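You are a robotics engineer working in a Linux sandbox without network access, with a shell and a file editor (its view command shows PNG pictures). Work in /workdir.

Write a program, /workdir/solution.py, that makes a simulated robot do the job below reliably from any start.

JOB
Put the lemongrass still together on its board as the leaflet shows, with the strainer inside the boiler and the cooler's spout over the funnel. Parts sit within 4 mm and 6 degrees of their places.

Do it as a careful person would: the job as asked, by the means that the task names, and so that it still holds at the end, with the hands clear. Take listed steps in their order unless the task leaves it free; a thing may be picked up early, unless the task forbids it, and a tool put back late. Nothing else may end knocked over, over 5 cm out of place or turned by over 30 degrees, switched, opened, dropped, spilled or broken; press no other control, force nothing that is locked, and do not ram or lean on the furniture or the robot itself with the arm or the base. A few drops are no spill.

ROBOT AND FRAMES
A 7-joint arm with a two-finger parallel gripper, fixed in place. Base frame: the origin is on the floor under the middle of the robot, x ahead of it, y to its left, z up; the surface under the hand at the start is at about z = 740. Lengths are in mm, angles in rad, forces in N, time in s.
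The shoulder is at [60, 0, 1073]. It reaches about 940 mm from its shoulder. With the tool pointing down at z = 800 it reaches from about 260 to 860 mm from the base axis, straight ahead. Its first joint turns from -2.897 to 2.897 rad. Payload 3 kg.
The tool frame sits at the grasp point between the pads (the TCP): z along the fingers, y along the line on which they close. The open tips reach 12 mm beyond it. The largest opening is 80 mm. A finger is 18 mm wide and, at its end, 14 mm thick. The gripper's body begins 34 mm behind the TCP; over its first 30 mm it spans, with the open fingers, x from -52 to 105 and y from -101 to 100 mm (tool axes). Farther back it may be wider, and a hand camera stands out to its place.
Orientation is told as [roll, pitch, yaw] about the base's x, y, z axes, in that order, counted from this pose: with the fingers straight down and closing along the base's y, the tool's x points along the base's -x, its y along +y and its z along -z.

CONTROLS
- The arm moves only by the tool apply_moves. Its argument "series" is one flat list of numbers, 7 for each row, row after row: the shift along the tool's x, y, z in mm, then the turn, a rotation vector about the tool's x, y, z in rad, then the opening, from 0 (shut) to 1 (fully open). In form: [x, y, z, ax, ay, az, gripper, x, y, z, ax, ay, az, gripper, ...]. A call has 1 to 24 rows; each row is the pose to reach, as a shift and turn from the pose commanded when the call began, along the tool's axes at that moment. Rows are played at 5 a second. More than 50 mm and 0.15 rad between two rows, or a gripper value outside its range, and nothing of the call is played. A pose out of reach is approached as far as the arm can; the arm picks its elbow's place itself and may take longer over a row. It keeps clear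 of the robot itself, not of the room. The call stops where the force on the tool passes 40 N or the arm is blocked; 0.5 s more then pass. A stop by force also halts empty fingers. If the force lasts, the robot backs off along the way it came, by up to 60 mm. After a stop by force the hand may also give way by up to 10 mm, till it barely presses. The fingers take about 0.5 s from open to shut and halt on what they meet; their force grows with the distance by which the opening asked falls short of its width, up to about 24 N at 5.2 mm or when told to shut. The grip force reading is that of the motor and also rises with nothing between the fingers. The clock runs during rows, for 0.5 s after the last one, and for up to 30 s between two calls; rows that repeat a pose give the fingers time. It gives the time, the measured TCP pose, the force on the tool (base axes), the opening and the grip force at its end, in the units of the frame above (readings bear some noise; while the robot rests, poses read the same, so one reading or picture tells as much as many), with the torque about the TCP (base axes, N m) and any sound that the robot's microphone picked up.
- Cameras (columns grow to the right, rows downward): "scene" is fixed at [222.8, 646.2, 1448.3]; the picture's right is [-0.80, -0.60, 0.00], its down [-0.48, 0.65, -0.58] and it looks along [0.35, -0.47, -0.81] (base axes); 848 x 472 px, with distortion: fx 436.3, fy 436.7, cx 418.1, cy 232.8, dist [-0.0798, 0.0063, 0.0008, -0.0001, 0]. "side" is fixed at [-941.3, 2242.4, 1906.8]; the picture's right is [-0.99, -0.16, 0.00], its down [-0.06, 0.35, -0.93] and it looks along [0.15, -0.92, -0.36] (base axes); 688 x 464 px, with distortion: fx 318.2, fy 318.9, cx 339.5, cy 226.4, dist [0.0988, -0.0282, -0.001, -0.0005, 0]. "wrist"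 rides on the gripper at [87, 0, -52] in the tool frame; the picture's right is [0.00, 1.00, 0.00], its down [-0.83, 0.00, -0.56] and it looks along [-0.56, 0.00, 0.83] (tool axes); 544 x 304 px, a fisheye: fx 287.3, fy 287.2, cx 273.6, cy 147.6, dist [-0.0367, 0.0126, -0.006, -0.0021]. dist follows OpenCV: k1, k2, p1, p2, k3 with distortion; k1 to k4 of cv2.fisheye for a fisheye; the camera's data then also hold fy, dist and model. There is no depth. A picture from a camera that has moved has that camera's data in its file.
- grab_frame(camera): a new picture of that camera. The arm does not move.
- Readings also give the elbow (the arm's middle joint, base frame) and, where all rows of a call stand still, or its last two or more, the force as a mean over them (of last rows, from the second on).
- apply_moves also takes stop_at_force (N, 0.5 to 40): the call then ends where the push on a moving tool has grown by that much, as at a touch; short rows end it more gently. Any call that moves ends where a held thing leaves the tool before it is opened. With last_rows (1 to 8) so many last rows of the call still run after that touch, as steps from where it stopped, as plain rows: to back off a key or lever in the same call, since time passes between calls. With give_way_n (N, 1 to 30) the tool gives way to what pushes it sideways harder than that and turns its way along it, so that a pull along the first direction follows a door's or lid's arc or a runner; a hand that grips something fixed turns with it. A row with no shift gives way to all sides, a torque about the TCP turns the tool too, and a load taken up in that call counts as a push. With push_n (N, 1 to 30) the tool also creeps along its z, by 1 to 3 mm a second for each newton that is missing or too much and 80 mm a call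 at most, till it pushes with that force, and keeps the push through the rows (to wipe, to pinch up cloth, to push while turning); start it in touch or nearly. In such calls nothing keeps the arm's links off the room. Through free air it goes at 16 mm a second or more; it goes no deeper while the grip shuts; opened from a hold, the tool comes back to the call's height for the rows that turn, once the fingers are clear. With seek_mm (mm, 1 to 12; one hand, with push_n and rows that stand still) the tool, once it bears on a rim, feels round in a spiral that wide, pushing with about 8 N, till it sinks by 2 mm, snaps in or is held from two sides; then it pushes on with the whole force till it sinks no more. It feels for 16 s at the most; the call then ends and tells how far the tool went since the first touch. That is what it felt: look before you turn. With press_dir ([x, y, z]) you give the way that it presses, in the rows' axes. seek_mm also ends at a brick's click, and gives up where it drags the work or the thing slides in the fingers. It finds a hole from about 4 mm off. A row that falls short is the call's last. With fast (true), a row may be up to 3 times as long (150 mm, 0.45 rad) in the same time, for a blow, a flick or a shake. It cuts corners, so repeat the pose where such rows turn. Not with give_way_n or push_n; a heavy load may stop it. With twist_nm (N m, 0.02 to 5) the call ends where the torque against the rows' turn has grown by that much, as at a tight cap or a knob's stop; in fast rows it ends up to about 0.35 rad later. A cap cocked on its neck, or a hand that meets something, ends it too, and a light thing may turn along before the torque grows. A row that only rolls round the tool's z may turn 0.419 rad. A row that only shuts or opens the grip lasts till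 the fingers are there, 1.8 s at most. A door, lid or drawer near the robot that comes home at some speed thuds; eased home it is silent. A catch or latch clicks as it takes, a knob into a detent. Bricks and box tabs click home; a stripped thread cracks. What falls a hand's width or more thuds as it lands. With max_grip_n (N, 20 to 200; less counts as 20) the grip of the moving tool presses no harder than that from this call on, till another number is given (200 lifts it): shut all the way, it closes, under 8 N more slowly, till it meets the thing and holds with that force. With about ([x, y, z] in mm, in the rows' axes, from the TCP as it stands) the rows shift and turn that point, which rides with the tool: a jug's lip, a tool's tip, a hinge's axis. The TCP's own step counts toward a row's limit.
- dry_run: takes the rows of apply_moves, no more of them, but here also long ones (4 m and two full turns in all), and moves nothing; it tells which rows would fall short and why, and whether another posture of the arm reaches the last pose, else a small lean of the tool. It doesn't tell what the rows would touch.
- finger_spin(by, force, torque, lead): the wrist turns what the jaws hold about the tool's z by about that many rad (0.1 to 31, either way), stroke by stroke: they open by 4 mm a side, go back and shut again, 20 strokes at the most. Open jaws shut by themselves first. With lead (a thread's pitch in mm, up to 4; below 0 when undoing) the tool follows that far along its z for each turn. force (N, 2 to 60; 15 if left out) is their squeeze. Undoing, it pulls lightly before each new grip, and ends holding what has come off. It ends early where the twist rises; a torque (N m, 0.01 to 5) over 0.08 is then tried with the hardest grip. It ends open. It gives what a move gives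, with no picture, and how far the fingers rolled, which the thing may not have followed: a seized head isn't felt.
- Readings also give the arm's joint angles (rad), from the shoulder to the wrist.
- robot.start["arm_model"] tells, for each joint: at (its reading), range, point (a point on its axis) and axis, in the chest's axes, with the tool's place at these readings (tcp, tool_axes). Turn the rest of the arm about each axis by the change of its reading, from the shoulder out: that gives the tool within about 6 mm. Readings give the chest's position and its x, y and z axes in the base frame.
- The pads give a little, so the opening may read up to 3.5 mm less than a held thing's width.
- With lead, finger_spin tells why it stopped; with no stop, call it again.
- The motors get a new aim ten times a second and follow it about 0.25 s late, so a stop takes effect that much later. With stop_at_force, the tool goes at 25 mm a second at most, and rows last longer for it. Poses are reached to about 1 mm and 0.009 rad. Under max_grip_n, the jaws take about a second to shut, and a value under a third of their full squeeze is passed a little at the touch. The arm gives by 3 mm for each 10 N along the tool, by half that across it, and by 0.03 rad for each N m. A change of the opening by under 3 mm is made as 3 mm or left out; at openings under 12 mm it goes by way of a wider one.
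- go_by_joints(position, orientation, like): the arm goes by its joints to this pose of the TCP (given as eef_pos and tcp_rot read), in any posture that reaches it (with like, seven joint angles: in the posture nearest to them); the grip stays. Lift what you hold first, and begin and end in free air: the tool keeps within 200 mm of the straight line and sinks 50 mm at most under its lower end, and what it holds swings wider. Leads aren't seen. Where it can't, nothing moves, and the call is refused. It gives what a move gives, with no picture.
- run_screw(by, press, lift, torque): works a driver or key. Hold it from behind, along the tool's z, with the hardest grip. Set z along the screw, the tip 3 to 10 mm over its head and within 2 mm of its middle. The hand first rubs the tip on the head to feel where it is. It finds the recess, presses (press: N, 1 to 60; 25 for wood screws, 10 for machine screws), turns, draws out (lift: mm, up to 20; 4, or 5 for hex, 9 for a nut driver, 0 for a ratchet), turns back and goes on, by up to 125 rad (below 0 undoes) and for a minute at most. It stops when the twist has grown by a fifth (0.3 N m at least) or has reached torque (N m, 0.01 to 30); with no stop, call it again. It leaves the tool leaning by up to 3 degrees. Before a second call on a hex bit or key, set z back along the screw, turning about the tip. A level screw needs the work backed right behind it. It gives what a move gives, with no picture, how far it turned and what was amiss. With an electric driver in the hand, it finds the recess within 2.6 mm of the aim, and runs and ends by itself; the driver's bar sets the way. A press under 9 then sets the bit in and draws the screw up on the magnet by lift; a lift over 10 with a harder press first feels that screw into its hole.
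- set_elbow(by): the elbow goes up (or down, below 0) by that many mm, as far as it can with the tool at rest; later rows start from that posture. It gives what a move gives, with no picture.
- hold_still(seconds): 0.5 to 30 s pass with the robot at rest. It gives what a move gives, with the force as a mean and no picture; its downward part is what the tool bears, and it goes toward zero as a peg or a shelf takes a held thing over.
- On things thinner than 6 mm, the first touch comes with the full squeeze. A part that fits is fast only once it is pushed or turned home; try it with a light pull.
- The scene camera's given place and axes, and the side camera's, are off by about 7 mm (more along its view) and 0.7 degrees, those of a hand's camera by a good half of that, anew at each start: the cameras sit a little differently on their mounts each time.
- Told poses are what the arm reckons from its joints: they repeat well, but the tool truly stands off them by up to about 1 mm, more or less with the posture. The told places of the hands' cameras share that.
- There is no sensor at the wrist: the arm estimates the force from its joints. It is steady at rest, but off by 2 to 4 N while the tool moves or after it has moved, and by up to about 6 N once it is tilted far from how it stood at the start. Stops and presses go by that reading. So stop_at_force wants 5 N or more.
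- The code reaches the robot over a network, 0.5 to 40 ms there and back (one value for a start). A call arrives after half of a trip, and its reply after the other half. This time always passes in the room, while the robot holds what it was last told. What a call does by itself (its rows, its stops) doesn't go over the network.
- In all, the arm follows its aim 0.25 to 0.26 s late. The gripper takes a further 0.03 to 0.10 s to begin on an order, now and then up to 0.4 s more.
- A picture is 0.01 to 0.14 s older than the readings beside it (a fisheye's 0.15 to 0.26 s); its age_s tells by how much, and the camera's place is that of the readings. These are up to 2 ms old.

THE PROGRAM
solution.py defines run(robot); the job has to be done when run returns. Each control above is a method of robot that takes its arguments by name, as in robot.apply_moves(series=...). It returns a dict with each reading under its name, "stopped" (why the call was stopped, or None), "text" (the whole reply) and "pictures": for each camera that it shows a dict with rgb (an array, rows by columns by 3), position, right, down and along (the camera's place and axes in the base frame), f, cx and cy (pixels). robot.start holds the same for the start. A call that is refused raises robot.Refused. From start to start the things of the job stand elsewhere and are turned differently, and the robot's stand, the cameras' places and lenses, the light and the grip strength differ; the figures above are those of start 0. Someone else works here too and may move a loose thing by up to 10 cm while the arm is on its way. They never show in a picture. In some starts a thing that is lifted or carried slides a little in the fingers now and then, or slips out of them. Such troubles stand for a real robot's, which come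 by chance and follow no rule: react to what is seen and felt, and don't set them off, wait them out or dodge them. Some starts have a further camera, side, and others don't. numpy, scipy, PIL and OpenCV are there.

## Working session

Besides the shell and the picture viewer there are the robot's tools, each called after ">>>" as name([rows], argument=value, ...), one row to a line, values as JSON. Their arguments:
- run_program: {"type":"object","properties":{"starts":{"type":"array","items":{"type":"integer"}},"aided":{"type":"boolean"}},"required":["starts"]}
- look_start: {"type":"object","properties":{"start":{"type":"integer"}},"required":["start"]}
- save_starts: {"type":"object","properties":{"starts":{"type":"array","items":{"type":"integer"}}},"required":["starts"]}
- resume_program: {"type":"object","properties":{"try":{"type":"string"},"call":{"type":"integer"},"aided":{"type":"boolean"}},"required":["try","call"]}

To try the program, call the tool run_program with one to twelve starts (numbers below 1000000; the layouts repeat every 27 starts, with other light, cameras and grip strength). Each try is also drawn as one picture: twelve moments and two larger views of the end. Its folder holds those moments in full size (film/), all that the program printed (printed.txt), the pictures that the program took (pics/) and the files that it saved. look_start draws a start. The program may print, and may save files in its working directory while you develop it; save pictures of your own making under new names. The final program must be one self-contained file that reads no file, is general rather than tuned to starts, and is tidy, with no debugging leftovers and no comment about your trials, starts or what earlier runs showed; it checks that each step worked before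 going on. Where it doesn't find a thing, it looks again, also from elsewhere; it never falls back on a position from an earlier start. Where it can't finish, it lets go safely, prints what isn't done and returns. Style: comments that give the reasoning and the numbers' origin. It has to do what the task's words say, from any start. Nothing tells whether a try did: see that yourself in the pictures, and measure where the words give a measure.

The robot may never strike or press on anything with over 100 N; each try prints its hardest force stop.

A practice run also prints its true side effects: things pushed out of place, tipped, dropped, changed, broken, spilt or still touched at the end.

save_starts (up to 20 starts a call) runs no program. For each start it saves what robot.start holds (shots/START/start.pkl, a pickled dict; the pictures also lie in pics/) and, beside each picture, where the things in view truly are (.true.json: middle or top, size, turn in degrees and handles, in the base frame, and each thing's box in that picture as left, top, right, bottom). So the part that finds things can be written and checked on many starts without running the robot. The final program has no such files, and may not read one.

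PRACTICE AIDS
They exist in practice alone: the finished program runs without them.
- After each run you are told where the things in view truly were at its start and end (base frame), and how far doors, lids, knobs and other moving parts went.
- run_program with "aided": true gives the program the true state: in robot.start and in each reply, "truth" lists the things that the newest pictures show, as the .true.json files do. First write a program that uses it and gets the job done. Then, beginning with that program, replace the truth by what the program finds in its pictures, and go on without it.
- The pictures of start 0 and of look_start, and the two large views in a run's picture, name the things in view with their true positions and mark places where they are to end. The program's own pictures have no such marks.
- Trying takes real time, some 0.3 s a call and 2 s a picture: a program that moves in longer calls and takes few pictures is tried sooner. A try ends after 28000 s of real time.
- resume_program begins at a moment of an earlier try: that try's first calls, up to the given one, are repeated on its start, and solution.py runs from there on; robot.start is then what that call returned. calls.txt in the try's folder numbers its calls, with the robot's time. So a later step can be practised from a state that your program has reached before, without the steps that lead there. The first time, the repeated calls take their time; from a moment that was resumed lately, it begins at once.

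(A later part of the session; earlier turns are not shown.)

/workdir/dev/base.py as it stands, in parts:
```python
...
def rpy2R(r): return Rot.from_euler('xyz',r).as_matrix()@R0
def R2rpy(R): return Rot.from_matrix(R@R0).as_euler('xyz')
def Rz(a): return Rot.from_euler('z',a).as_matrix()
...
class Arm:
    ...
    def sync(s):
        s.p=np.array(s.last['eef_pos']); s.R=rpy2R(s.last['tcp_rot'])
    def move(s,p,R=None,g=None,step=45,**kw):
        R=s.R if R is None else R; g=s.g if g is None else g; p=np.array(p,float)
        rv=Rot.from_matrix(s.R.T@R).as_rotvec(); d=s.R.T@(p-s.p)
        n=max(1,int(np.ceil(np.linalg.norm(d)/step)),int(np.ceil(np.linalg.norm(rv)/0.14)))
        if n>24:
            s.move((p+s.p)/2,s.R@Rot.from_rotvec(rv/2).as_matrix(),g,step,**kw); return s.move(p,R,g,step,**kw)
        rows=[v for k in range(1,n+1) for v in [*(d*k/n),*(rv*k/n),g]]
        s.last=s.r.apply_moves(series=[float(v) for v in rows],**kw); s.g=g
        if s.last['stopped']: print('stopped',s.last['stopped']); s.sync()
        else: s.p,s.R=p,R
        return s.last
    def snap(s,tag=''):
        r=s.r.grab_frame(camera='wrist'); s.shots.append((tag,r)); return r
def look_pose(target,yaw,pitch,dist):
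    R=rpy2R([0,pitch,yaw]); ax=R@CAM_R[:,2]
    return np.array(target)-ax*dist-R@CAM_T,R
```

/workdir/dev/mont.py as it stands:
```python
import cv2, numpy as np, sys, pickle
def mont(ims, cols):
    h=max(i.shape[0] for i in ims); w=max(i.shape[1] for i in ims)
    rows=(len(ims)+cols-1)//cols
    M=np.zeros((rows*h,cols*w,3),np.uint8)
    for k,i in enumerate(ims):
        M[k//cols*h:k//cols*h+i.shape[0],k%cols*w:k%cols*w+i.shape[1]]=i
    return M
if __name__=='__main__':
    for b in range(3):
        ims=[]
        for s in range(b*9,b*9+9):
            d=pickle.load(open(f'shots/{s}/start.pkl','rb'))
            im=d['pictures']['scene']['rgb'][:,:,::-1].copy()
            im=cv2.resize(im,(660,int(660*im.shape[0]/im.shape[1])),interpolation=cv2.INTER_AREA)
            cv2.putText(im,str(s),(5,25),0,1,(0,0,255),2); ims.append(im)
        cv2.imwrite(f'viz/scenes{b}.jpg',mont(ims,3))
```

View /workdir/viz/a.jpg

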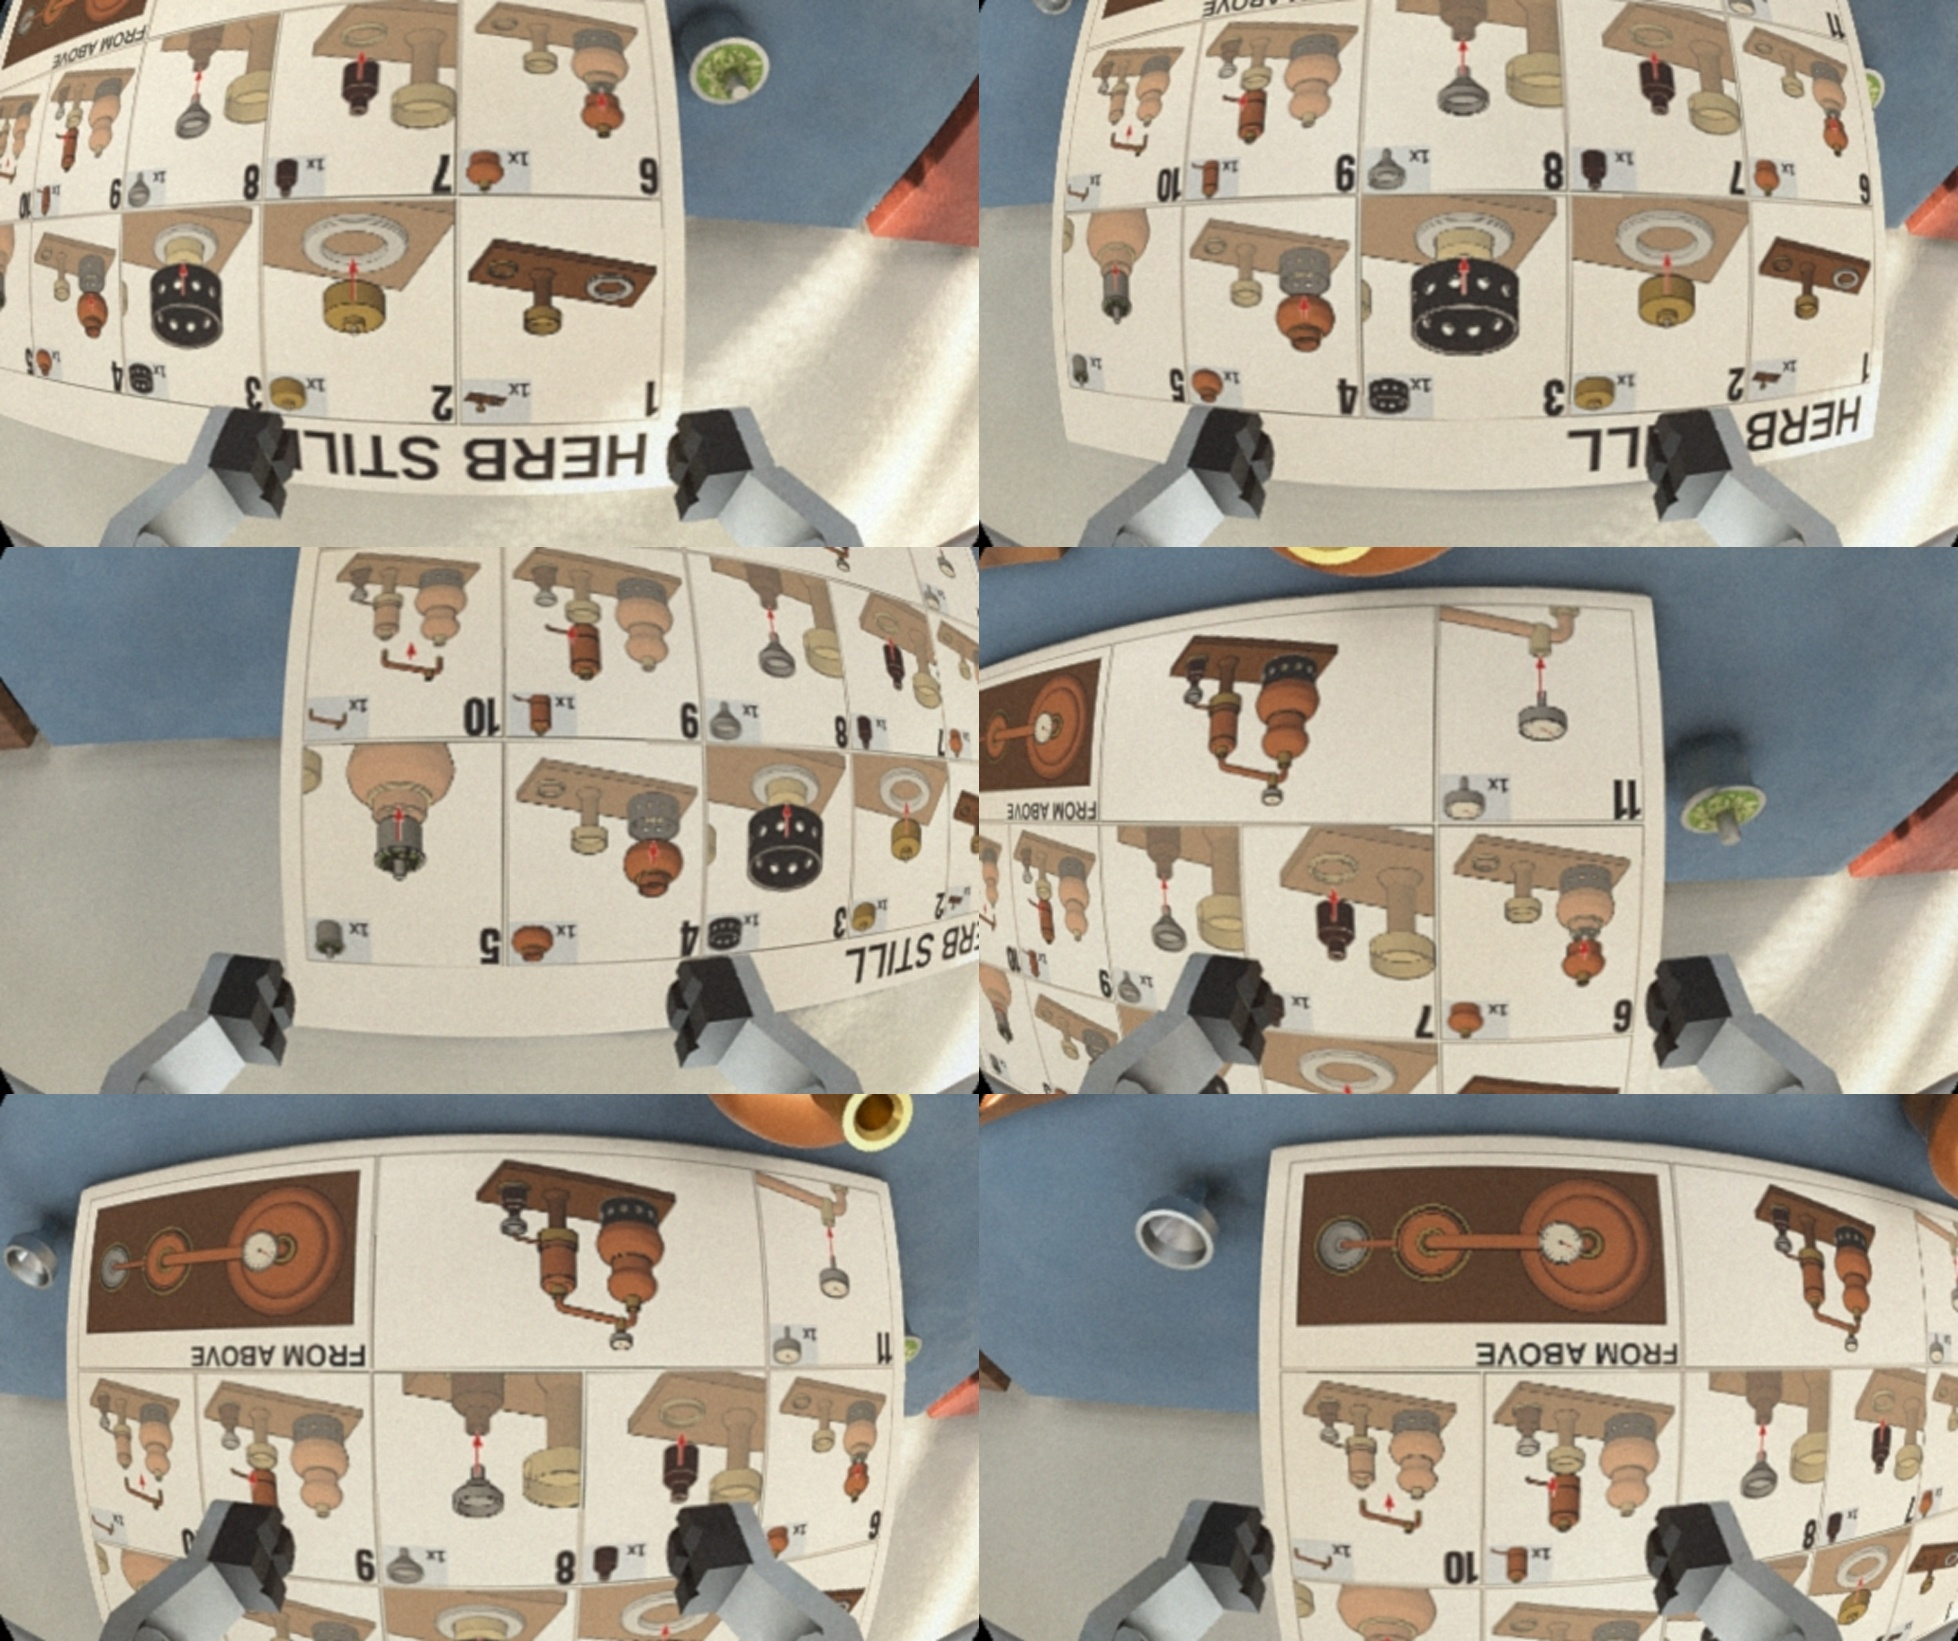

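View /workdir/runs/004_start26/film.png

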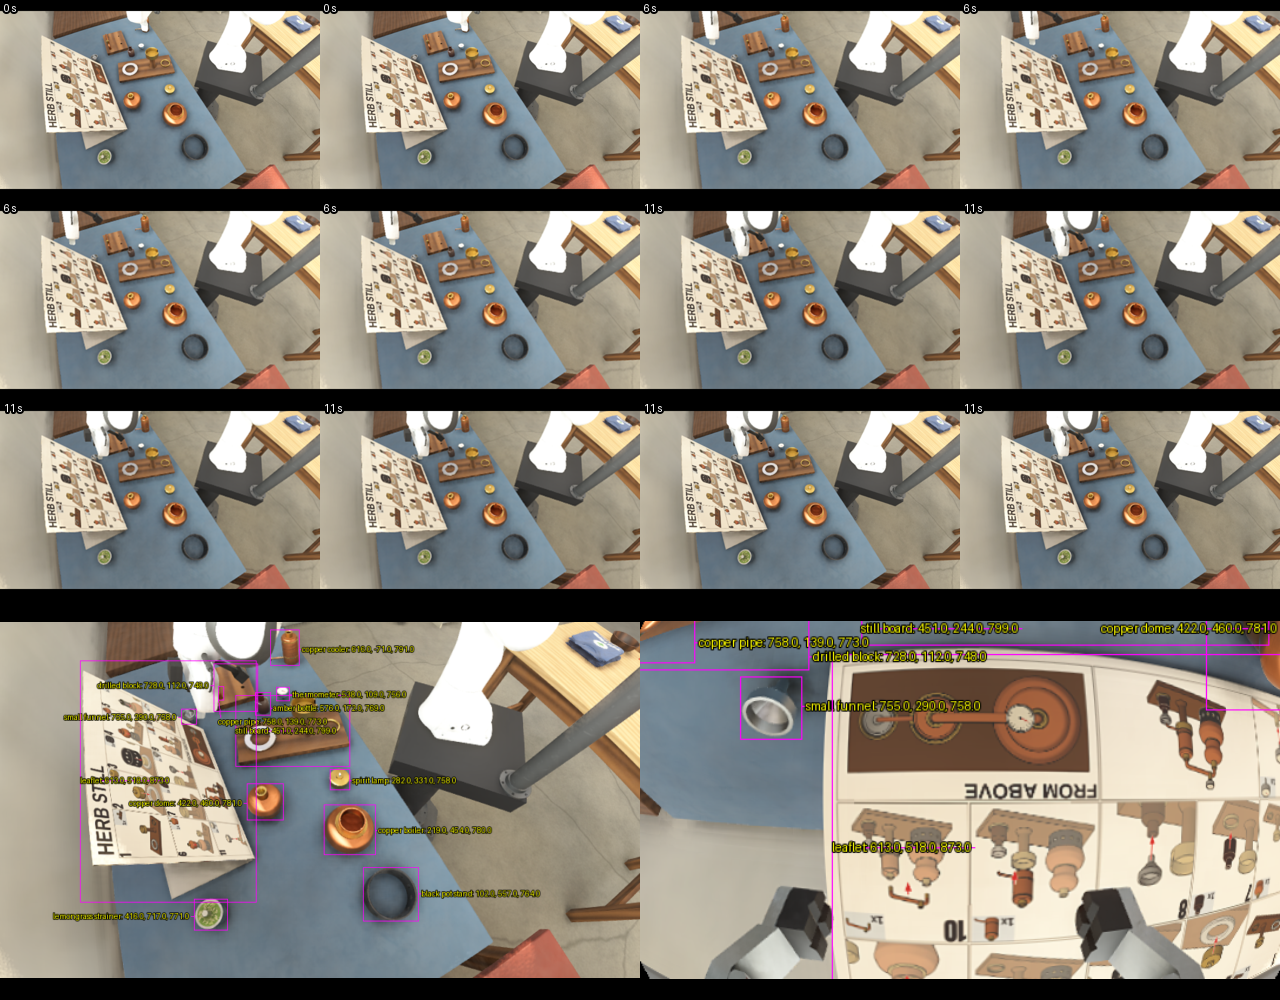

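```bash
cd /workdir; python3 -c "import torch" ; python3 -c "import numba"; python3 -c "import matplotlib; print(matplotlib.__version__)"; which gcc cc; free -g | head -2
cat >> dev/base.py <<'E'
SH=np.array([60.,0,1073])
def reach(p,R):
    z=R[:,2]; v=p-207*z-SH; a=v@z; b=np.linalg.norm(v-a*z)
    return np.hypot(a,b-88)
def boxpts(x,y,z,st=12):
    ax=[np.linspace(a,b,max(2,int((b-a)/st)+1)) for a,b in (x,y,z)]
    return np.stack(np.meshgrid(*ax),-1).reshape(-1,3)
HAND=np.vstack([boxpts((-32,32),(-101,101),(-105,-34)),boxpts((0,108),(-22,22),(-85,-34)),boxpts((-52,0),(-30,30),(-100,-34)),
  boxpts((-10,10),(38,62),(-34,12)),boxpts((-10,10),(-62,-38),(-34,12)),boxpts((-60,60),(-60,60),(-260,-105),20)])
def clearance(p,R,things):
    P=HAND@R.T+p; c=P[:,2].min()-740
    for t in things:
        q=(P-t['centre'])@Rz(np.radians(t['yaw'])); d=np.abs(q)-np.array(t['size'])/2
        c=min(c,(np.linalg.norm(np.maximum(d,0),axis=1)+np.minimum(d.max(1),0)).min())
    return c
E
(cat dev/base.py; cat <<'E'
def run(robot):
    a=Arm(robot)
    T={t['name']:t for t in robot.start['truth']}
    for t in robot.grab_frame(camera='wrist')['truth']: T[t['name']]=t
    T.setdefault('leaflet',{'name':'leaflet','centre': [615.0, 626.0, 873.0], 'size': [420.0, 193.0, 265.0], 'yaw': -41.0})
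    th=list(T.values())
    def go(p,R):
        ok=all(clearance(a.p+(p-a.p)*f,a.R@Rot.from_rotvec(Rot.from_matrix(a.R.T@R).as_rotvec()*f).as_matrix(),th)>10 for f in np.linspace(0,1,15))
        if not ok:
            def hi(q):
                q=q.copy(); r=np.hypot(q[0],q[1]); q[:2]*=min(1,560/r); q[2]=max(q[2],1000); return q
            a.move(a.p+[0,0,max(0,930-a.p[2])]); a.move(hi(a.p)); a.move(hi(p),R); a.move(p+[0,0,max(0,930-p[2])],R)
        a.move(p,R); a.move(p,R)
    for n,t in T.items():
        if n in('leaflet','drilled block'): continue
        c=np.array(t['centre']); az=np.arctan2(c[1],c[0]-60)
        D=max(135,1.0*max(t['size'])+50) if n!='still board' else 230
        for pitch,dys in ((0.55,(0,)),(0,(-1.3,0,1.3)),(-0.45,(-0.8,0.8)),(-0.8,(-0.7,0,0.7))):
            for dy in dys:
                done=False
                for dd in (0,20,40,70,100):
                    for e in (0,0.25,-0.25):
                        p,R=look_pose(c,az+dy+e,pitch,D+dd)
                        if reach(p,R)<705 and np.hypot(p[0],p[1])>300 and min(clearance(p+[0,0,h],R,th) for h in (0,30,60,90,120))>12:
                            go(p,R); r=a.snap(n); r['arm']={k:a.last[k] for k in('eef_pos','tcp_rot','joint angles')}; done=True; break
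                    if done: break
                print(n,pitch,dy,done,dd,np.round(a.last['eef_pos']-a.p,1))
    pickle.dump(a.shots,open('shots.pkl','wb'))
E
) > solution.py
```

```text
               total        used        free      shared  buff/cache   available
Mem:               3           0           3           0           0           3Traceback (most recent call last):
  File "<string>", line 1, in <module>
    import torch
ModuleNotFoundError: No module named 'torch'
Traceback (most recent call last):
  File "<string>", line 1, in <module>
    import numba
ModuleNotFoundError: No module named 'numba'
Traceback (most recent call last):
  File "<string>", line 1, in <module>
    import matplotlib; print(matplotlib.__version__)
    ^^^^^^^^^^^^^^^^^
ModuleNotFoundError: No module named 'matplotlib'
which: no gcc in (/usr/local/sbin:/usr/local/bin:/usr/sbin:/usr/bin:/sbin:/bin)
which: no cc in (/usr/local/sbin:/usr/local/bin:/usr/sbin:/usr/bin:/sbin:/bin)
```

>>> run_program(starts=[20], aided=true)

```text
start 20: the program ran to its end; ended at 349 s after 297 calls; force stops 0; side effects: none; picture: runs/005_start20/film.png
truly, at the start (base frame, mm): still board middle [341.0, 431.0, 799.0], turned -51.0 degrees; spirit lamp middle [339.0, 774.0, 758.0], turned 67.0 degrees; black pot stand middle [9.0, 590.0, 764.0], turned 33.0 degrees; copper boiler middle [195.0, 645.0, 780.0], turned 21.0 degrees; lemongrass strainer middle [62.0, 747.0, 771.0], turned 81.0 degrees; copper dome middle [188.0, 838.0, 781.0], turned 37.0 degrees; amber bottle middle [202.0, 383.0, 769.0], turned -163.0 degrees; small funnel middle [343.0, 225.0, 758.0], turned 32.0 degrees; copper cooler middle [477.0, 178.0, 791.0], turned 174.0 degrees; copper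 pipe middle [499.0, 477.0, 769.0], turned -11.0 degrees; thermometer middle [700.0, 344.0, 756.0], turned -87.0 degrees; leaflet middle [615.0, 626.0, 873.0], turned -41.0 degrees
truly, at the end (base frame, mm): still board middle [350.0, 455.0, 799.0], turned -50.0 degrees; spirit lamp middle [339.0, 774.0, 758.0], turned 67.0 degrees; black pot stand middle [9.0, 590.0, 764.0], turned 33.0 degrees; copper boiler middle [196.0, 646.0, 780.0], turned 21.0 degrees; lemongrass strainer middle [62.0, 747.0, 771.0], turned 81.0 degrees; copper dome middle [188.0, 838.0, 781.0], turned 37.0 degrees; amber bottle middle [202.0, 383.0, 769.0], turned -163.0 degrees; small funnel middle [343.0, 225.0, 758.0], turned 32.0 degrees; copper cooler middle [477.0, 178.0, 791.0], turned 174.0 degrees; copper pipe middle [499.0, 477.0, 769.0], turned -11.0 degrees; thermometer middle [700.0, 344.0, 756.0], turned -87.0 degrees; drilled block middle [626.0, 272.0, 748.0], turned -45.0 degrees; leaflet middle [615.0, 626.0, 873.0], turned -41.0 degrees
ue 20 [-165.9  -79.6  129.3]
copper dome -0.45 0.8 True 20 [-198.2  -29.9  144.9]
copper dome -0.8 -0.7 True 70 [-72.9 -52.1 120.1]
copper dome -0.8 0 False 100 [-72.9 -52.1 120.1]
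copper dome -0.8 0.7 True 70 [-162.    25.   219.8]
amber bottle 0.55 0 True 70 [182.6 255.2 214.5]
amber bottle 0 -1.3 True 20 [230.9 283.6 213.1]
amber bottle 0 0 True 20 [230.5 284.3 213.1]
amber bottle 0 1.3 True 20 [230.3 284.3 213.2]
amber bottle -0.45 -0.8 True 0 [250.6 281.3 209.3]
amber bottle -0.45 0.8 True 40 [271.  332.7 216.8]
amber bottle -0.8 -0.7 True 0 [274.9 277.9 204.5]
amber bottle -0.8 0 True 0 [275.3 307.9 210.8]
amber bottle -0.8 0.7 True 20 [271.7 335.3 212.7]
small funnel 0.55 0 True 70 [ -5.2 420.6 296.7]
small funnel 0 -1.3 True 70 [ 63.7 417.5 240.9]
small funnel 0 0 True 20 [  4.5 464.9 289.7]
small funnel 0 1.3 True 20 [  4.4 465.1 289.8]
small funnel -0.45 -0.8 True 20 [ 31.6 445.7 267.7]
small funnel -0.45 0.8 True 20 [ 18.4 503.3 271.4]
small funnel -0.8 -0.7 True 0 [  6.5 445.  294.9]
small funnel -0.8 0 True 0 [ 11.4 484.5 282.7]
small funnel -0.8 0.7 True 0 [  5.3 507.9 282.4]
copper cooler 0.55 0 True 20 [-214.5  494.   335.6]
copper cooler 0 -1.3 True 20 [-202.9  508.9  297.9]
copper cooler 0 0 True 0 [-212.9  524.8  332.2]
copper cooler 0 1.3 True 20 [-203.6  544.8  302.5]
copper cooler -0.45 -0.8 True 20 [-204.1  488.   301.6]
copper cooler -0.45 0.8 True 20 [-217.1  588.5  309.9]
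copper cooler -0.8 -0.7 True 40 [-178.4  454.9  329.3]
copper cooler -0.8 0 True 20 [-204.9  529.1  335. ]
stopped stopped in row 2: the arm was blocked (hand on something outside); the commanded pose is now the measured one
copper cooler -0.8 0.7 True 20 [ 0.1 -0.1  0.3]
copper pipe 0.55 0 False 100 [ 0.1 -0.1  0.3]
copper pipe 0 -1.3 True 70 [ 0.  -0.2 -0.1]
copper pipe 0 0 True 0 [ 0.1  0.1 -0.3]
copper pipe 0 1.3 True 70 [ 0.2  0.1 -0.1]
copper pipe -0.45 -0.8 True 70 [ 0.3 -0.2  0.6]
copper pipe -0.45 0.8 True 70 [ 0.1 -0.2  0.4]
copper pipe -0.8 -0.7 False 100 [ 0.1 -0.2  0.4]
copper pipe -0.8 0 False 100 [ 0.1 -0.2  0.4]
copper pipe -0.8 0.7 False 100 [ 0.1 -0.2  0.4]
thermometer 0.55 0 False 100 [ 0.1 -0.2  0.4]
thermometer 0 -1.3 False 100 [ 0.1 -0.2  0.4]
thermometer 0 0 True 70 [0.2 0.3 0.1]
thermometer 0 1.3 True 20 [0.3 0.  0.4]
thermometer -0.45 -0.8 True 70 [0.3 0.6 0.9]
thermometer -0.45 0.8 True 0 [-0.2 -0.7  0.4]
thermometer -0.8 -0.7 True 20 [-0.4 -0.4  0.4]
thermometer -0.8 0 True 20 [-0.2 -0.2  0.7]
thermometer -0.8 0.7 True 20 [0.4 0.1 0.6]
```

```bash
cd /workdir; head -60 runs/005_start20/printed.txt; python3 - <<'E'
import pickle, numpy as np
S=pickle.load(open('/workdir/runs/005_start20/shots.pkl','rb'))
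for t,r in S[:14]: print(t,r['arm'],[ (x['centre']) for x in r['truth'] if x['name']=='still board'])
E
```

```text
still board 0.55 0 True 0 [-0.1 -0.1  0.2]
still board 0 -1.3 True 0 [-0.1 -0.   0.4]
still board 0 0 True 0 [ 0.4  0.  -0.3]
still board 0 1.3 True 0 [-0.  -0.2 -0.2]
still board -0.45 -0.8 True 0 [ 0.3 -0.   0. ]
still board -0.45 0.8 True 0 [-0.2  0.2  0. ]
still board -0.8 -0.7 True 0 [-0.2 -0.1 -0.4]
still board -0.8 0 True 0 [ 0.1 -0.   0.4]
still board -0.8 0.7 True 40 [ 0.5  0.1 -0.1]
spirit lamp 0.55 0 False 100 [ 0.5  0.1 -0.1]
spirit lamp 0 -1.3 False 100 [ 0.5  0.1 -0.1]
spirit lamp 0 0 False 100 [ 0.5  0.1 -0.1]
spirit lamp 0 1.3 False 100 [ 0.5  0.1 -0.1]
spirit lamp -0.45 -0.8 True 0 [-0.2 -0.6 -0.3]
spirit lamp -0.45 0.8 False 100 [-0.2 -0.6 -0.3]
spirit lamp -0.8 -0.7 False 100 [-0.2 -0.6 -0.3]
spirit lamp -0.8 0 False 100 [-0.2 -0.6 -0.3]
spirit lamp -0.8 0.7 False 100 [-0.2 -0.6 -0.3]
black pot stand 0.55 0 True 0 [-0.1 -0.5  0.4]
black pot stand 0 -1.3 True 0 [0.2 0.1 0.3]
black pot stand 0 0 True 0 [ 0.2  0.1 -0. ]
black pot stand 0 1.3 True 0 [-0.  -0.7  0.1]
black pot stand -0.45 -0.8 True 0 [ 6.2 10.   2.4]
black pot stand -0.45 0.8 True 0 [-13.9  39.5   0. ]
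black pot stand -0.8 -0.7 True 0 [28.3  9.4  7.9]
black pot stand -0.8 0 True 0 [20.5 38.4  8.9]
black pot stand -0.8 0.7 True 20 [14.7 70.4 10. ]
copper boiler 0.55 0 False 100 [14.7 70.4 10. ]
copper boiler 0 -1.3 True 0 [-120.9  105.5   33.2]
copper boiler 0 0 True 0 [-120.7  109.5   33.6]
copper boiler 0 1.3 True 0 [-123.   110.6   33.7]
copper boiler -0.45 -0.8 True 0 [-88.4  89.3  39.9]
copper boiler -0.45 0.8 True 100 [-81.4 201.4 101.5]
copper boiler -0.8 -0.7 True 40 [-44.5  86.7  96.4]
copper boiler -0.8 0 True 100 [  0.7 103.3 111.9]
copper boiler -0.8 0.7 False 100 [  0.7 103.3 111.9]
lemongrass strainer 0.55 0 False 100 [  0.7 103.3 111.9]
lemongrass strainer 0 -1.3 True 0 [-23.1 -99.1 101.3]
lemongrass strainer 0 0 True 0 [ -22.2 -116.    98. ]
lemongrass strainer 0 1.3 True 0 [  -5.7 -118.8   94.8]
lemongrass strainer -0.45 -0.8 True 0 [   8.8 -107.6   94.6]
lemongrass strainer -0.45 0.8 True 40 [ -8.9 -50.2 109.9]
lemongrass strainer -0.8 -0.7 True 0 [  32.1 -113.5   89.3]
lemongrass strainer -0.8 0 True 100 [118.8  -0.6 100.2]
lemongrass strainer -0.8 0.7 False 100 [118.8  -0.6 100.2]
copper dome 0.55 0 False 100 [118.8  -0.6 100.2]
copper dome 0 -1.3 False 100 [118.8  -0.6 100.2]
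copper dome 0 0 False 100 [118.8  -0.6 100.2]
copper dome 0 1.3 False 100 [118.8  -0.6 100.2]
copper dome -0.45 -0.8 True 20 [-165.9  -79.6  129.3]
copper dome -0.45 0.8 True 20 [-198.2  -29.9  144.9]
copper dome -0.8 -0.7 True 70 [-72.9 -52.1 120.1]
copper dome -0.8 0 False 100 [-72.9 -52.1 120.1]
copper dome -0.8 0.7 True 70 [-162.    25.   219.8]
amber bottle 0.55 0 True 70 [182.6 255.2 214.5]
amber bottle 0 -1.3 True 20 [230.9 283.6 213.1]
amber bottle 0 0 True 20 [230.5 284.3 213.1]
amber bottle 0 1.3 True 20 [230.3 284.3 213.2]
amber bottle -0.45 -0.8 True 0 [250.6 281.3 209.3]
amber bottle -0.45 0.8 True 40 [271.  332.7 216.8]
still board {'eef_pos': [360.6, 461.1, 939.1], 'tcp_rot': [0.002, 0.548, 0.992], 'joint angles': [0.986, 0.489, 0.007, 1.691, -0.002, 1.511, 0.003]} [[341.0, 431.0, 799.0]]
still board {'eef_pos': [300.5, 443.8, 937.6], 'tcp_rot': [0.0, 0.005, -0.305], 'joint angles': [1.127, 0.07, -0.054, 2.363, 0.014, 0.709, 1.368]} [[341.0, 431.0, 799.0]]
still board {'eef_pos': [318.2, 395.5, 936.9], 'tcp_rot': [0.0, 0.002, 0.991], 'joint angles': [1.033, -0.014, -0.04, 2.473, -0.002, 0.684, 0.002]} [[341.0, 431.0, 799.0]]
still board {'eef_pos': [369.0, 399.0, 937.0], 'tcp_rot': [0.002, -0.002, 2.295], 'joint angles': [0.941, 0.072, -0.03, 2.363, 0.005, 0.709, -1.388]} [[341.0, 431.0, 799.0]]
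still board {'eef_pos': [244.9, 412.1, 905.0], 'tcp_rot': [-0.005, -0.45, 0.199], 'joint angles': [0.962, -0.019, 0.209, 2.627, -0.96, 0.454, 1.834]} [[345.0, 461.0, 799.0]]
still board {'eef_pos': [362.5, 335.3, 905.0], 'tcp_rot': [-0.002, -0.454, 1.792], 'joint angles': [-0.93, 0.892, 1.447, 2.616, -1.061, 0.504, -0.415]} [[345.0, 461.0, 799.0]]
still board {'eef_pos': [217.6, 393.7, 864.4], 'tcp_rot': [-0.002, -0.798, 0.295], 'joint angles': [-0.279, 1.588, 1.456, 2.782, -2.365, 1.995, 2.068]} [[345.0, 461.0, 799.0]]
still board {'eef_pos': [270.8, 323.2, 865.2], 'tcp_rot': [0.005, -0.801, 0.988], 'joint angles': [-1.011, 1.251, 1.3, 2.911, -2.618, 0.836, 1.382]} [[345.0, 461.0, 799.0]]
still board {'eef_pos': [320.1, 264.4, 871.6], 'tcp_rot': [-0.002, -0.799, 1.443], 'joint angles': [-1.07, 0.918, 1.171, 2.683, -2.461, 0.035, 0.904]} [[345.0, 461.0, 799.0]]
spirit lamp {'eef_pos': [323.1, 770.6, 816.2], 'tcp_rot': [-0.002, -0.452, 0.174], 'joint angles': [-1.468, -1.255, 2.475, 1.002, 0.262, 0.845, 1.14]} [[345.0, 461.0, 799.0]]
black pot stand {'eef_pos': [5.5, 629.4, 820.4], 'tcp_rot': [0.0, 0.55, 1.658], 'joint angles': [-1.031, -1.084, 2.431, 1.222, 0.548, 1.611, -0.278]} [[345.0, 461.0, 799.0]]
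black pot stand {'eef_pos': [13.8, 591.8, 833.0], 'tcp_rot': [-0.003, 0.0, 0.358], 'joint angles': [-1.004, -0.56, 2.653, 2.035, 0.426, 0.648, 1.009]} [[345.0, 461.0, 799.0]]
black pot stand {'eef_pos': [8.8, 594.9, 832.7], 'tcp_rot': [-0.002, 0.001, 1.656], 'joint angles': [-1.035, -0.559, 2.69, 2.025, 0.391, 0.644, -0.26]} [[345.0, 461.0, 799.0]]
black pot stand {'eef_pos': [4.2, 590.2, 832.8], 'tcp_rot': [0.0, 0.004, 2.955], 'joint angles': [-1.021, -0.55, 2.688, 2.042, 0.391, 0.634, -1.55]} [[345.0, 461.0, 799.0]]
```

```bash
cd /workdir; python3 - <<'E'
s=open('dev/base.py').read()
s=s.replace("""        else: s.p,s.R=p,R
""","""        else:
            s.p,s.R=p,R
            if np.linalg.norm(s.last['eef_pos']-p)>3 or Rot.from_matrix(rpy2R(s.last['tcp_rot']).T@R).magnitude()>0.03:
                print('SHORT',p,s.last['text']); s.sync()
""")
s+='''
def wrist_bend(p,R):
    z=R[:,2]; v=p-207*z-SH; u=v-(v@z)*z; u/=np.linalg.norm(u); w=v-88*u; d=np.linalg.norm(w)
    if d>718: return 0
    el=np.arctan2(w[2],np.hypot(w[0],w[1]))-np.arccos((d*d+392.8**2-326.6**2)/(2*d*392.8))+np.arctan2(82.5,384)
    az=np.arctan2(w[1],w[0]); f=np.array([np.cos(el)*np.cos(az),np.cos(el)*np.sin(az),np.sin(el)])
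    return np.arccos(f@z)*np.sign(f@u)
'''
open('dev/base.py','w').write(s)
import sys; sys.path.insert(0,'dev')
from base import *
print(wrist_bend(np.array([407.4, 157.3, 1012.2]),rpy2R([0,0,0])),wrist_bend(np.array([318.2, 395.5, 936.9]),rpy2R([0,0,0])),0.897,0.684)
E
(cat dev/base.py; cat <<'E'
def run(robot):
    a=Arm(robot)
    T={t['name']:t for t in robot.start['truth']}
    for yaw in (0.3,-0.3):
        a.move([450*np.cos(yaw),450*np.sin(yaw),1080],rpy2R([0,0,yaw]))
        for t in a.snap('survey')['truth']: T[t['name']]=t
    print(list(T))
    def go(p,R):
        th=list(T.values())
        e0=R2rpy(a.R); e1=R2rpy(R)
        path=[(a.p+(p-a.p)*f,a.R@Rot.from_rotvec(Rot.from_matrix(a.R.T@R).as_rotvec()*f).as_matrix()) for f in np.linspace(0,1,15)]
        ok=all(clearance(*q,th)>10 and wrist_bend(*q)>0.3 for q in path)
        if not ok:
            def hi(q):
                q=q.copy(); r=np.hypot(q[0],q[1]); q[:2]*=min(1,600/r); q[2]=max(q[2],1000); return q
            a.move(a.p+[0,0,max(0,930-a.p[2])]); a.move(hi(a.p),rpy2R([0,0,e0[2]])); a.move(hi(p),rpy2R([0,0,e1[2]])); a.move(p+[0,0,max(0,930-p[2])],R)
        a.move(p,R); a.move(p,R)
    for n in list(T):
        if n in('leaflet','drilled block'): continue
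        t=T[n]; th=list(T.values())
        c=np.array(t['centre']); az=np.arctan2(c[1],c[0]-60)
        D=max(135,1.0*max(t['size'])+50) if n!='still board' else 230
        for pitch,dys in ((0.55,(0,)),(0,(-1.2,0,1.2)),(-0.45,(0.7,-0.7)),(-0.75,(-0.6,0,0.6))):
            for dy in dys:
                done=False
                for dd in (0,20,40,70,100):
                    for e in (0,0.25,-0.25):
                        p,R=look_pose(c,az+dy+e,pitch,D+dd)
                        if reach(p,R)<705 and wrist_bend(p,R)>0.3 and np.hypot(p[0],p[1])>300 and min(clearance(p+[0,0,h],R,th) for h in (0,30,60,90,120))>12:
                            go(p,R); r=a.snap(n); r['arm']={k:a.last[k] for k in('eef_pos','tcp_rot','joint angles')}; done=True
                            for t in r['truth']: T[t['name']]=t
                            break
                    if done: break
                if done: print(n,pitch,dy,dd,np.round(a.last['eef_pos']-a.p,1),a.last['joint angles'])
    pickle.dump(a.shots,open('shots.pkl','wb'))
E
) > solution.py
```

```text
1.3201917707550341 1.1050431558576437 0.897 0.684
```

```bash
cd /workdir; sed -i 's/+np.arctan2(82.5,384)/-np.arctan2(82.5,384)/' dev/base.py solution.py; cp solution.py dev/explore1.py; cd dev; python3 -c "
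from base import *
print(wrist_bend(np.array([407.4, 157.3, 1012.2]),rpy2R([0,0,0])),wrist_bend(np.array([318.2, 395.5, 936.9]),rpy2R([0,0,0])),0.897,0.684)"
```

```text
0.8969381532237747 0.6817895383263841 0.897 0.684
```

>>> run_program(starts=[22], aided=true)

```text
start 22: the program ran to its end; ended at 341 s after 310 calls; force stops 0; side effects: none; picture: runs/006_start22/film.png
truly, at the start (base frame, mm): still board middle [716.0, -143.0, 799.0], turned 3.0 degrees; spirit lamp middle [807.0, 115.0, 758.0], turned -116.0 degrees; black pot stand middle [676.0, 302.0, 764.0], turned -59.0 degrees; copper boiler middle [639.0, 125.0, 780.0], turned -97.0 degrees; lemongrass strainer middle [895.0, 208.0, 771.0], turned -58.0 degrees; copper dome middle [806.0, 9.0, 781.0], turned 77.0 degrees; amber bottle middle [501.0, -130.0, 769.0], turned 99.0 degrees; small funnel middle [654.0, -355.0, 762.0], turned -84.0 degrees; copper cooler middle [546.0, -468.0, 791.0], turned -144.0 degrees; copper pipe middle [824.0, -391.0, 769.0], turned -91.0 degrees; thermometer middle [567.0, -272.0, 756.0], turned -147.0 degrees
truly, at the end (base frame, mm): still board middle [716.0, -143.0, 799.0], turned 3.0 degrees; spirit lamp middle [807.0, 115.0, 758.0], turned -116.0 degrees; black pot stand middle [676.0, 302.0, 764.0], turned -59.0 degrees; copper boiler middle [639.0, 125.0, 780.0], turned -97.0 degrees; copper dome middle [733.0, 24.0, 781.0], turned 76.0 degrees; amber bottle middle [501.0, -130.0, 769.0], turned 99.0 degrees; small funnel middle [654.0, -355.0, 762.0], turned -84.0 degrees; copper cooler middle [546.0, -468.0, 791.0], turned -144.0 degrees; copper pipe middle [824.0, -391.0, 769.0], turned -91.0 degrees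; thermometer middle [567.0, -272.0, 756.0], turned -147.0 degrees; drilled block middle [693.0, -391.0, 748.0], turned -84.0 degrees
4, 0.525, 1.227]
amber bottle 0 0 20 [-0.2 -0.5 -0.1] [0.307, 0.222, -0.555, 2.527, 0.279, 0.443, -0.204]
amber bottle 0 1.2 20 [-0.  -0.1  0.3] [0.141, 0.201, -0.4, 2.531, 0.18, 0.435, -1.077]
amber bottle -0.45 0.7 0 [-0.2 -0.3 -0.2] [0.463, 0.312, -0.773, 2.531, 1.445, 0.576, -2.246]
amber bottle -0.45 -0.7 40 [ 0.1 -0.1  0. ] [0.654, 0.173, -0.826, 2.641, -1.035, 0.316, 2.066]
amber bottle -0.75 -0.6 0 [ 0.2 -0.8  0.4] [1.248, 0.874, -1.265, 2.697, -0.731, -0.141, 2.091]
amber bottle -0.75 0.6 0 [-0.7 -0.6  0.2] [1.957, -0.316, -2.421, 2.567, 1.663, 0.449, -2.677]
small funnel 0 -1.2 0 [-0.3 -0.8 -0.4] [0.182, 1.108, -0.979, 1.525, 1.007, 1.07, 0.686]
small funnel 0 0 0 [-0.1 -0.5 -0.4] [0.089, 1.019, -0.822, 1.503, 0.836, 0.997, -0.426]
small funnel 0 1.2 0 [ 0.3 -0.6  0.2] [0.007, 0.915, -0.66, 1.555, 0.665, 0.908, -1.546]
small funnel -0.45 0.7 40 [-0.3 -0.1 -0.4] [-0.063, 0.674, -0.588, 1.923, 1.272, 0.646, -1.71]
copper cooler 0 -1.2 0 [-0.5 -0.9  0.1] [0.037, 0.984, -1.021, 1.644, 0.937, 1.077, 0.944]
copper cooler 0 0 20 [-1.  -0.6 -0.4] [-0.045, 0.801, -0.86, 1.716, 0.721, 0.97, -0.415]
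copper cooler 0 1.2 0 [-0.5 -0.7 -0.4] [-0.213, 0.759, -0.651, 1.681, 0.564, 0.894, -1.527]
copper cooler -0.45 0.7 20 [-0.7  0.   0.2] [-0.374, 0.532, -0.478, 2.014, 1.14, 0.567, -1.653]
copper cooler -0.45 -0.7 20 [-0.6 -0.  -0.1] [0.129, 0.674, -0.792, 2.098, 0.342, 0.283, 0.668]
copper cooler -0.75 -0.6 20 [ 0.  -0.3  0. ] [0.463, 1.011, -1.028, 2.129, 0.38, 0.195, 1.049]
copper cooler -0.75 0.6 20 [-0.3 -0.2 -0.3] [-0.452, 0.588, -0.532, 2.018, 1.573, 0.853, -2.218]
copper pipe 0 0 100 [-0.6 -0.4 -0.6] [-0.171, 1.014, -0.607, 0.916, 0.52, 1.337, -0.182]
copper pipe -0.45 0.7 0 [-0.3 -0.8 -0.1] [-0.374, 1.0, -0.29, 1.199, 0.815, 0.771, -1.264]
copper pipe -0.45 -0.7 0 [-0.2 -0.2 -0.1] [0.164, 1.127, -0.801, 1.346, 0.757, 0.585, 0.204]
copper pipe -0.75 0.6 0 [-0.1 -0.9 -0.5] [-0.271, 0.96, -0.405, 1.419, 1.525, 0.668, -1.766]
thermometer 0.55 0 40 [-0.5 -0.4  0.1] [0.021, 1.03, -0.826, 1.358, 0.696, 1.637, -0.159]
thermometer 0 -1.2 40 [-0.9 -0.4  0.3] [0.585, 0.841, -1.107, 2.072, 1.007, 0.909, 0.583]
thermometer 0 0 100 [-0.5 -0.3 -0.6] [0.634, 0.504, -1.129, 2.25, 0.668, 0.785, -0.464]
thermometer 0 1.2 40 [ 0.2 -0.3 -0.2] [0.222, 0.555, -0.731, 2.11, 0.588, 0.689, -1.614]
thermometer -0.45 0.7 0 [-0.3 -0.7 -0.1] [0.112, 0.555, -0.613, 2.204, 1.499, 0.546, -1.941]
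thermometer -0.75 0.6 0 [-0.3 -0.3 -0.7] [-0.08, 0.548, -0.56, 2.236, 1.761, 0.834, -2.431]
```

```bash
cd /workdir; grep -c SHORT runs/006_start22/printed.txt; grep -A14 SHORT runs/006_start22/printed.txt | head -30; cat > dev/crops.py <<'E'
import sys; sys.path.insert(0,'/workdir/dev')
from mont import *
def crops(f,names,hw=85,sc=2.3,mx=99):
    S=pickle.load(open(f,'rb')); out=[]
    for k,(t,r) in enumerate(S):
        if t in names:
            im=r['pictures']['wrist']['rgb'][:,:,::-1]
            c=im[max(0,148-hw):148+hw,274-hw:274+hw][::-1,::-1]
            c=cv2.resize(c,None,fx=sc,fy=sc,interpolation=cv2.INTER_CUBIC); cv2.putText(c,str(k),(5,20),0,0.7,(0,0,255),2); out.append(c)
    return out[:mx]
E
python3 - <<'E'
import sys; sys.path.insert(0,'/workdir/dev')
from crops import *
f='runs/006_start22/shots.pkl'
S=pickle.load(open(f,'rb')); print([(k,t) for k,(t,r) in enumerate(S)])
cv2.imwrite('viz/a.jpg',mont(crops(f,['spirit lamp','black pot stand','copper boiler','lemongrass strainer','copper dome'],hw=90,sc=1.8),6))
cv2.imwrite('viz/b.jpg',mont(crops(f,['amber bottle','small funnel','copper cooler','copper pipe','thermometer'],hw=90,sc=1.8),6))
E
```

```text
0
[(0, 'survey'), (1, 'survey'), (2, 'still board'), (3, 'still board'), (4, 'still board'), (5, 'still board'), (6, 'still board'), (7, 'still board'), (8, 'still board'), (9, 'spirit lamp'), (10, 'spirit lamp'), (11, 'spirit lamp'), (12, 'spirit lamp'), (13, 'spirit lamp'), (14, 'black pot stand'), (15, 'black pot stand'), (16, 'black pot stand'), (17, 'black pot stand'), (18, 'black pot stand'), (19, 'black pot stand'), (20, 'copper boiler'), (21, 'copper boiler'), (22, 'copper boiler'), (23, 'copper boiler'), (24, 'copper boiler'), (25, 'copper boiler'), (26, 'copper boiler'), (27, 'copper boiler'),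 (28, 'lemongrass strainer'), (29, 'lemongrass strainer'), (30, 'copper dome'), (31, 'copper dome'), (32, 'copper dome'), (33, 'copper dome'), (34, 'copper dome'), (35, 'amber bottle'), (36, 'amber bottle'), (37, 'amber bottle'), (38, 'amber bottle'), (39, 'amber bottle'), (40, 'amber bottle'), (41, 'amber bottle'), (42, 'amber bottle'), (43, 'small funnel'), (44, 'small funnel'), (45, 'small funnel'), (46, 'small funnel'), (47, 'copper cooler'), (48, 'copper cooler'), (49, 'copper cooler'), (50, 'copper cooler'), (51, 'copper cooler'), (52, 'copper cooler'), (53, 'copper cooler'), (54, 'copper pipe'), (55, 'copper pipe'), (56, 'copper pipe'), (57, 'copper pipe'), (58, 'thermometer'), (59, 'thermometer'), (60, 'thermometer'), (61, 'thermometer'), (62, 'thermometer'), (63, 'thermometer')]
```

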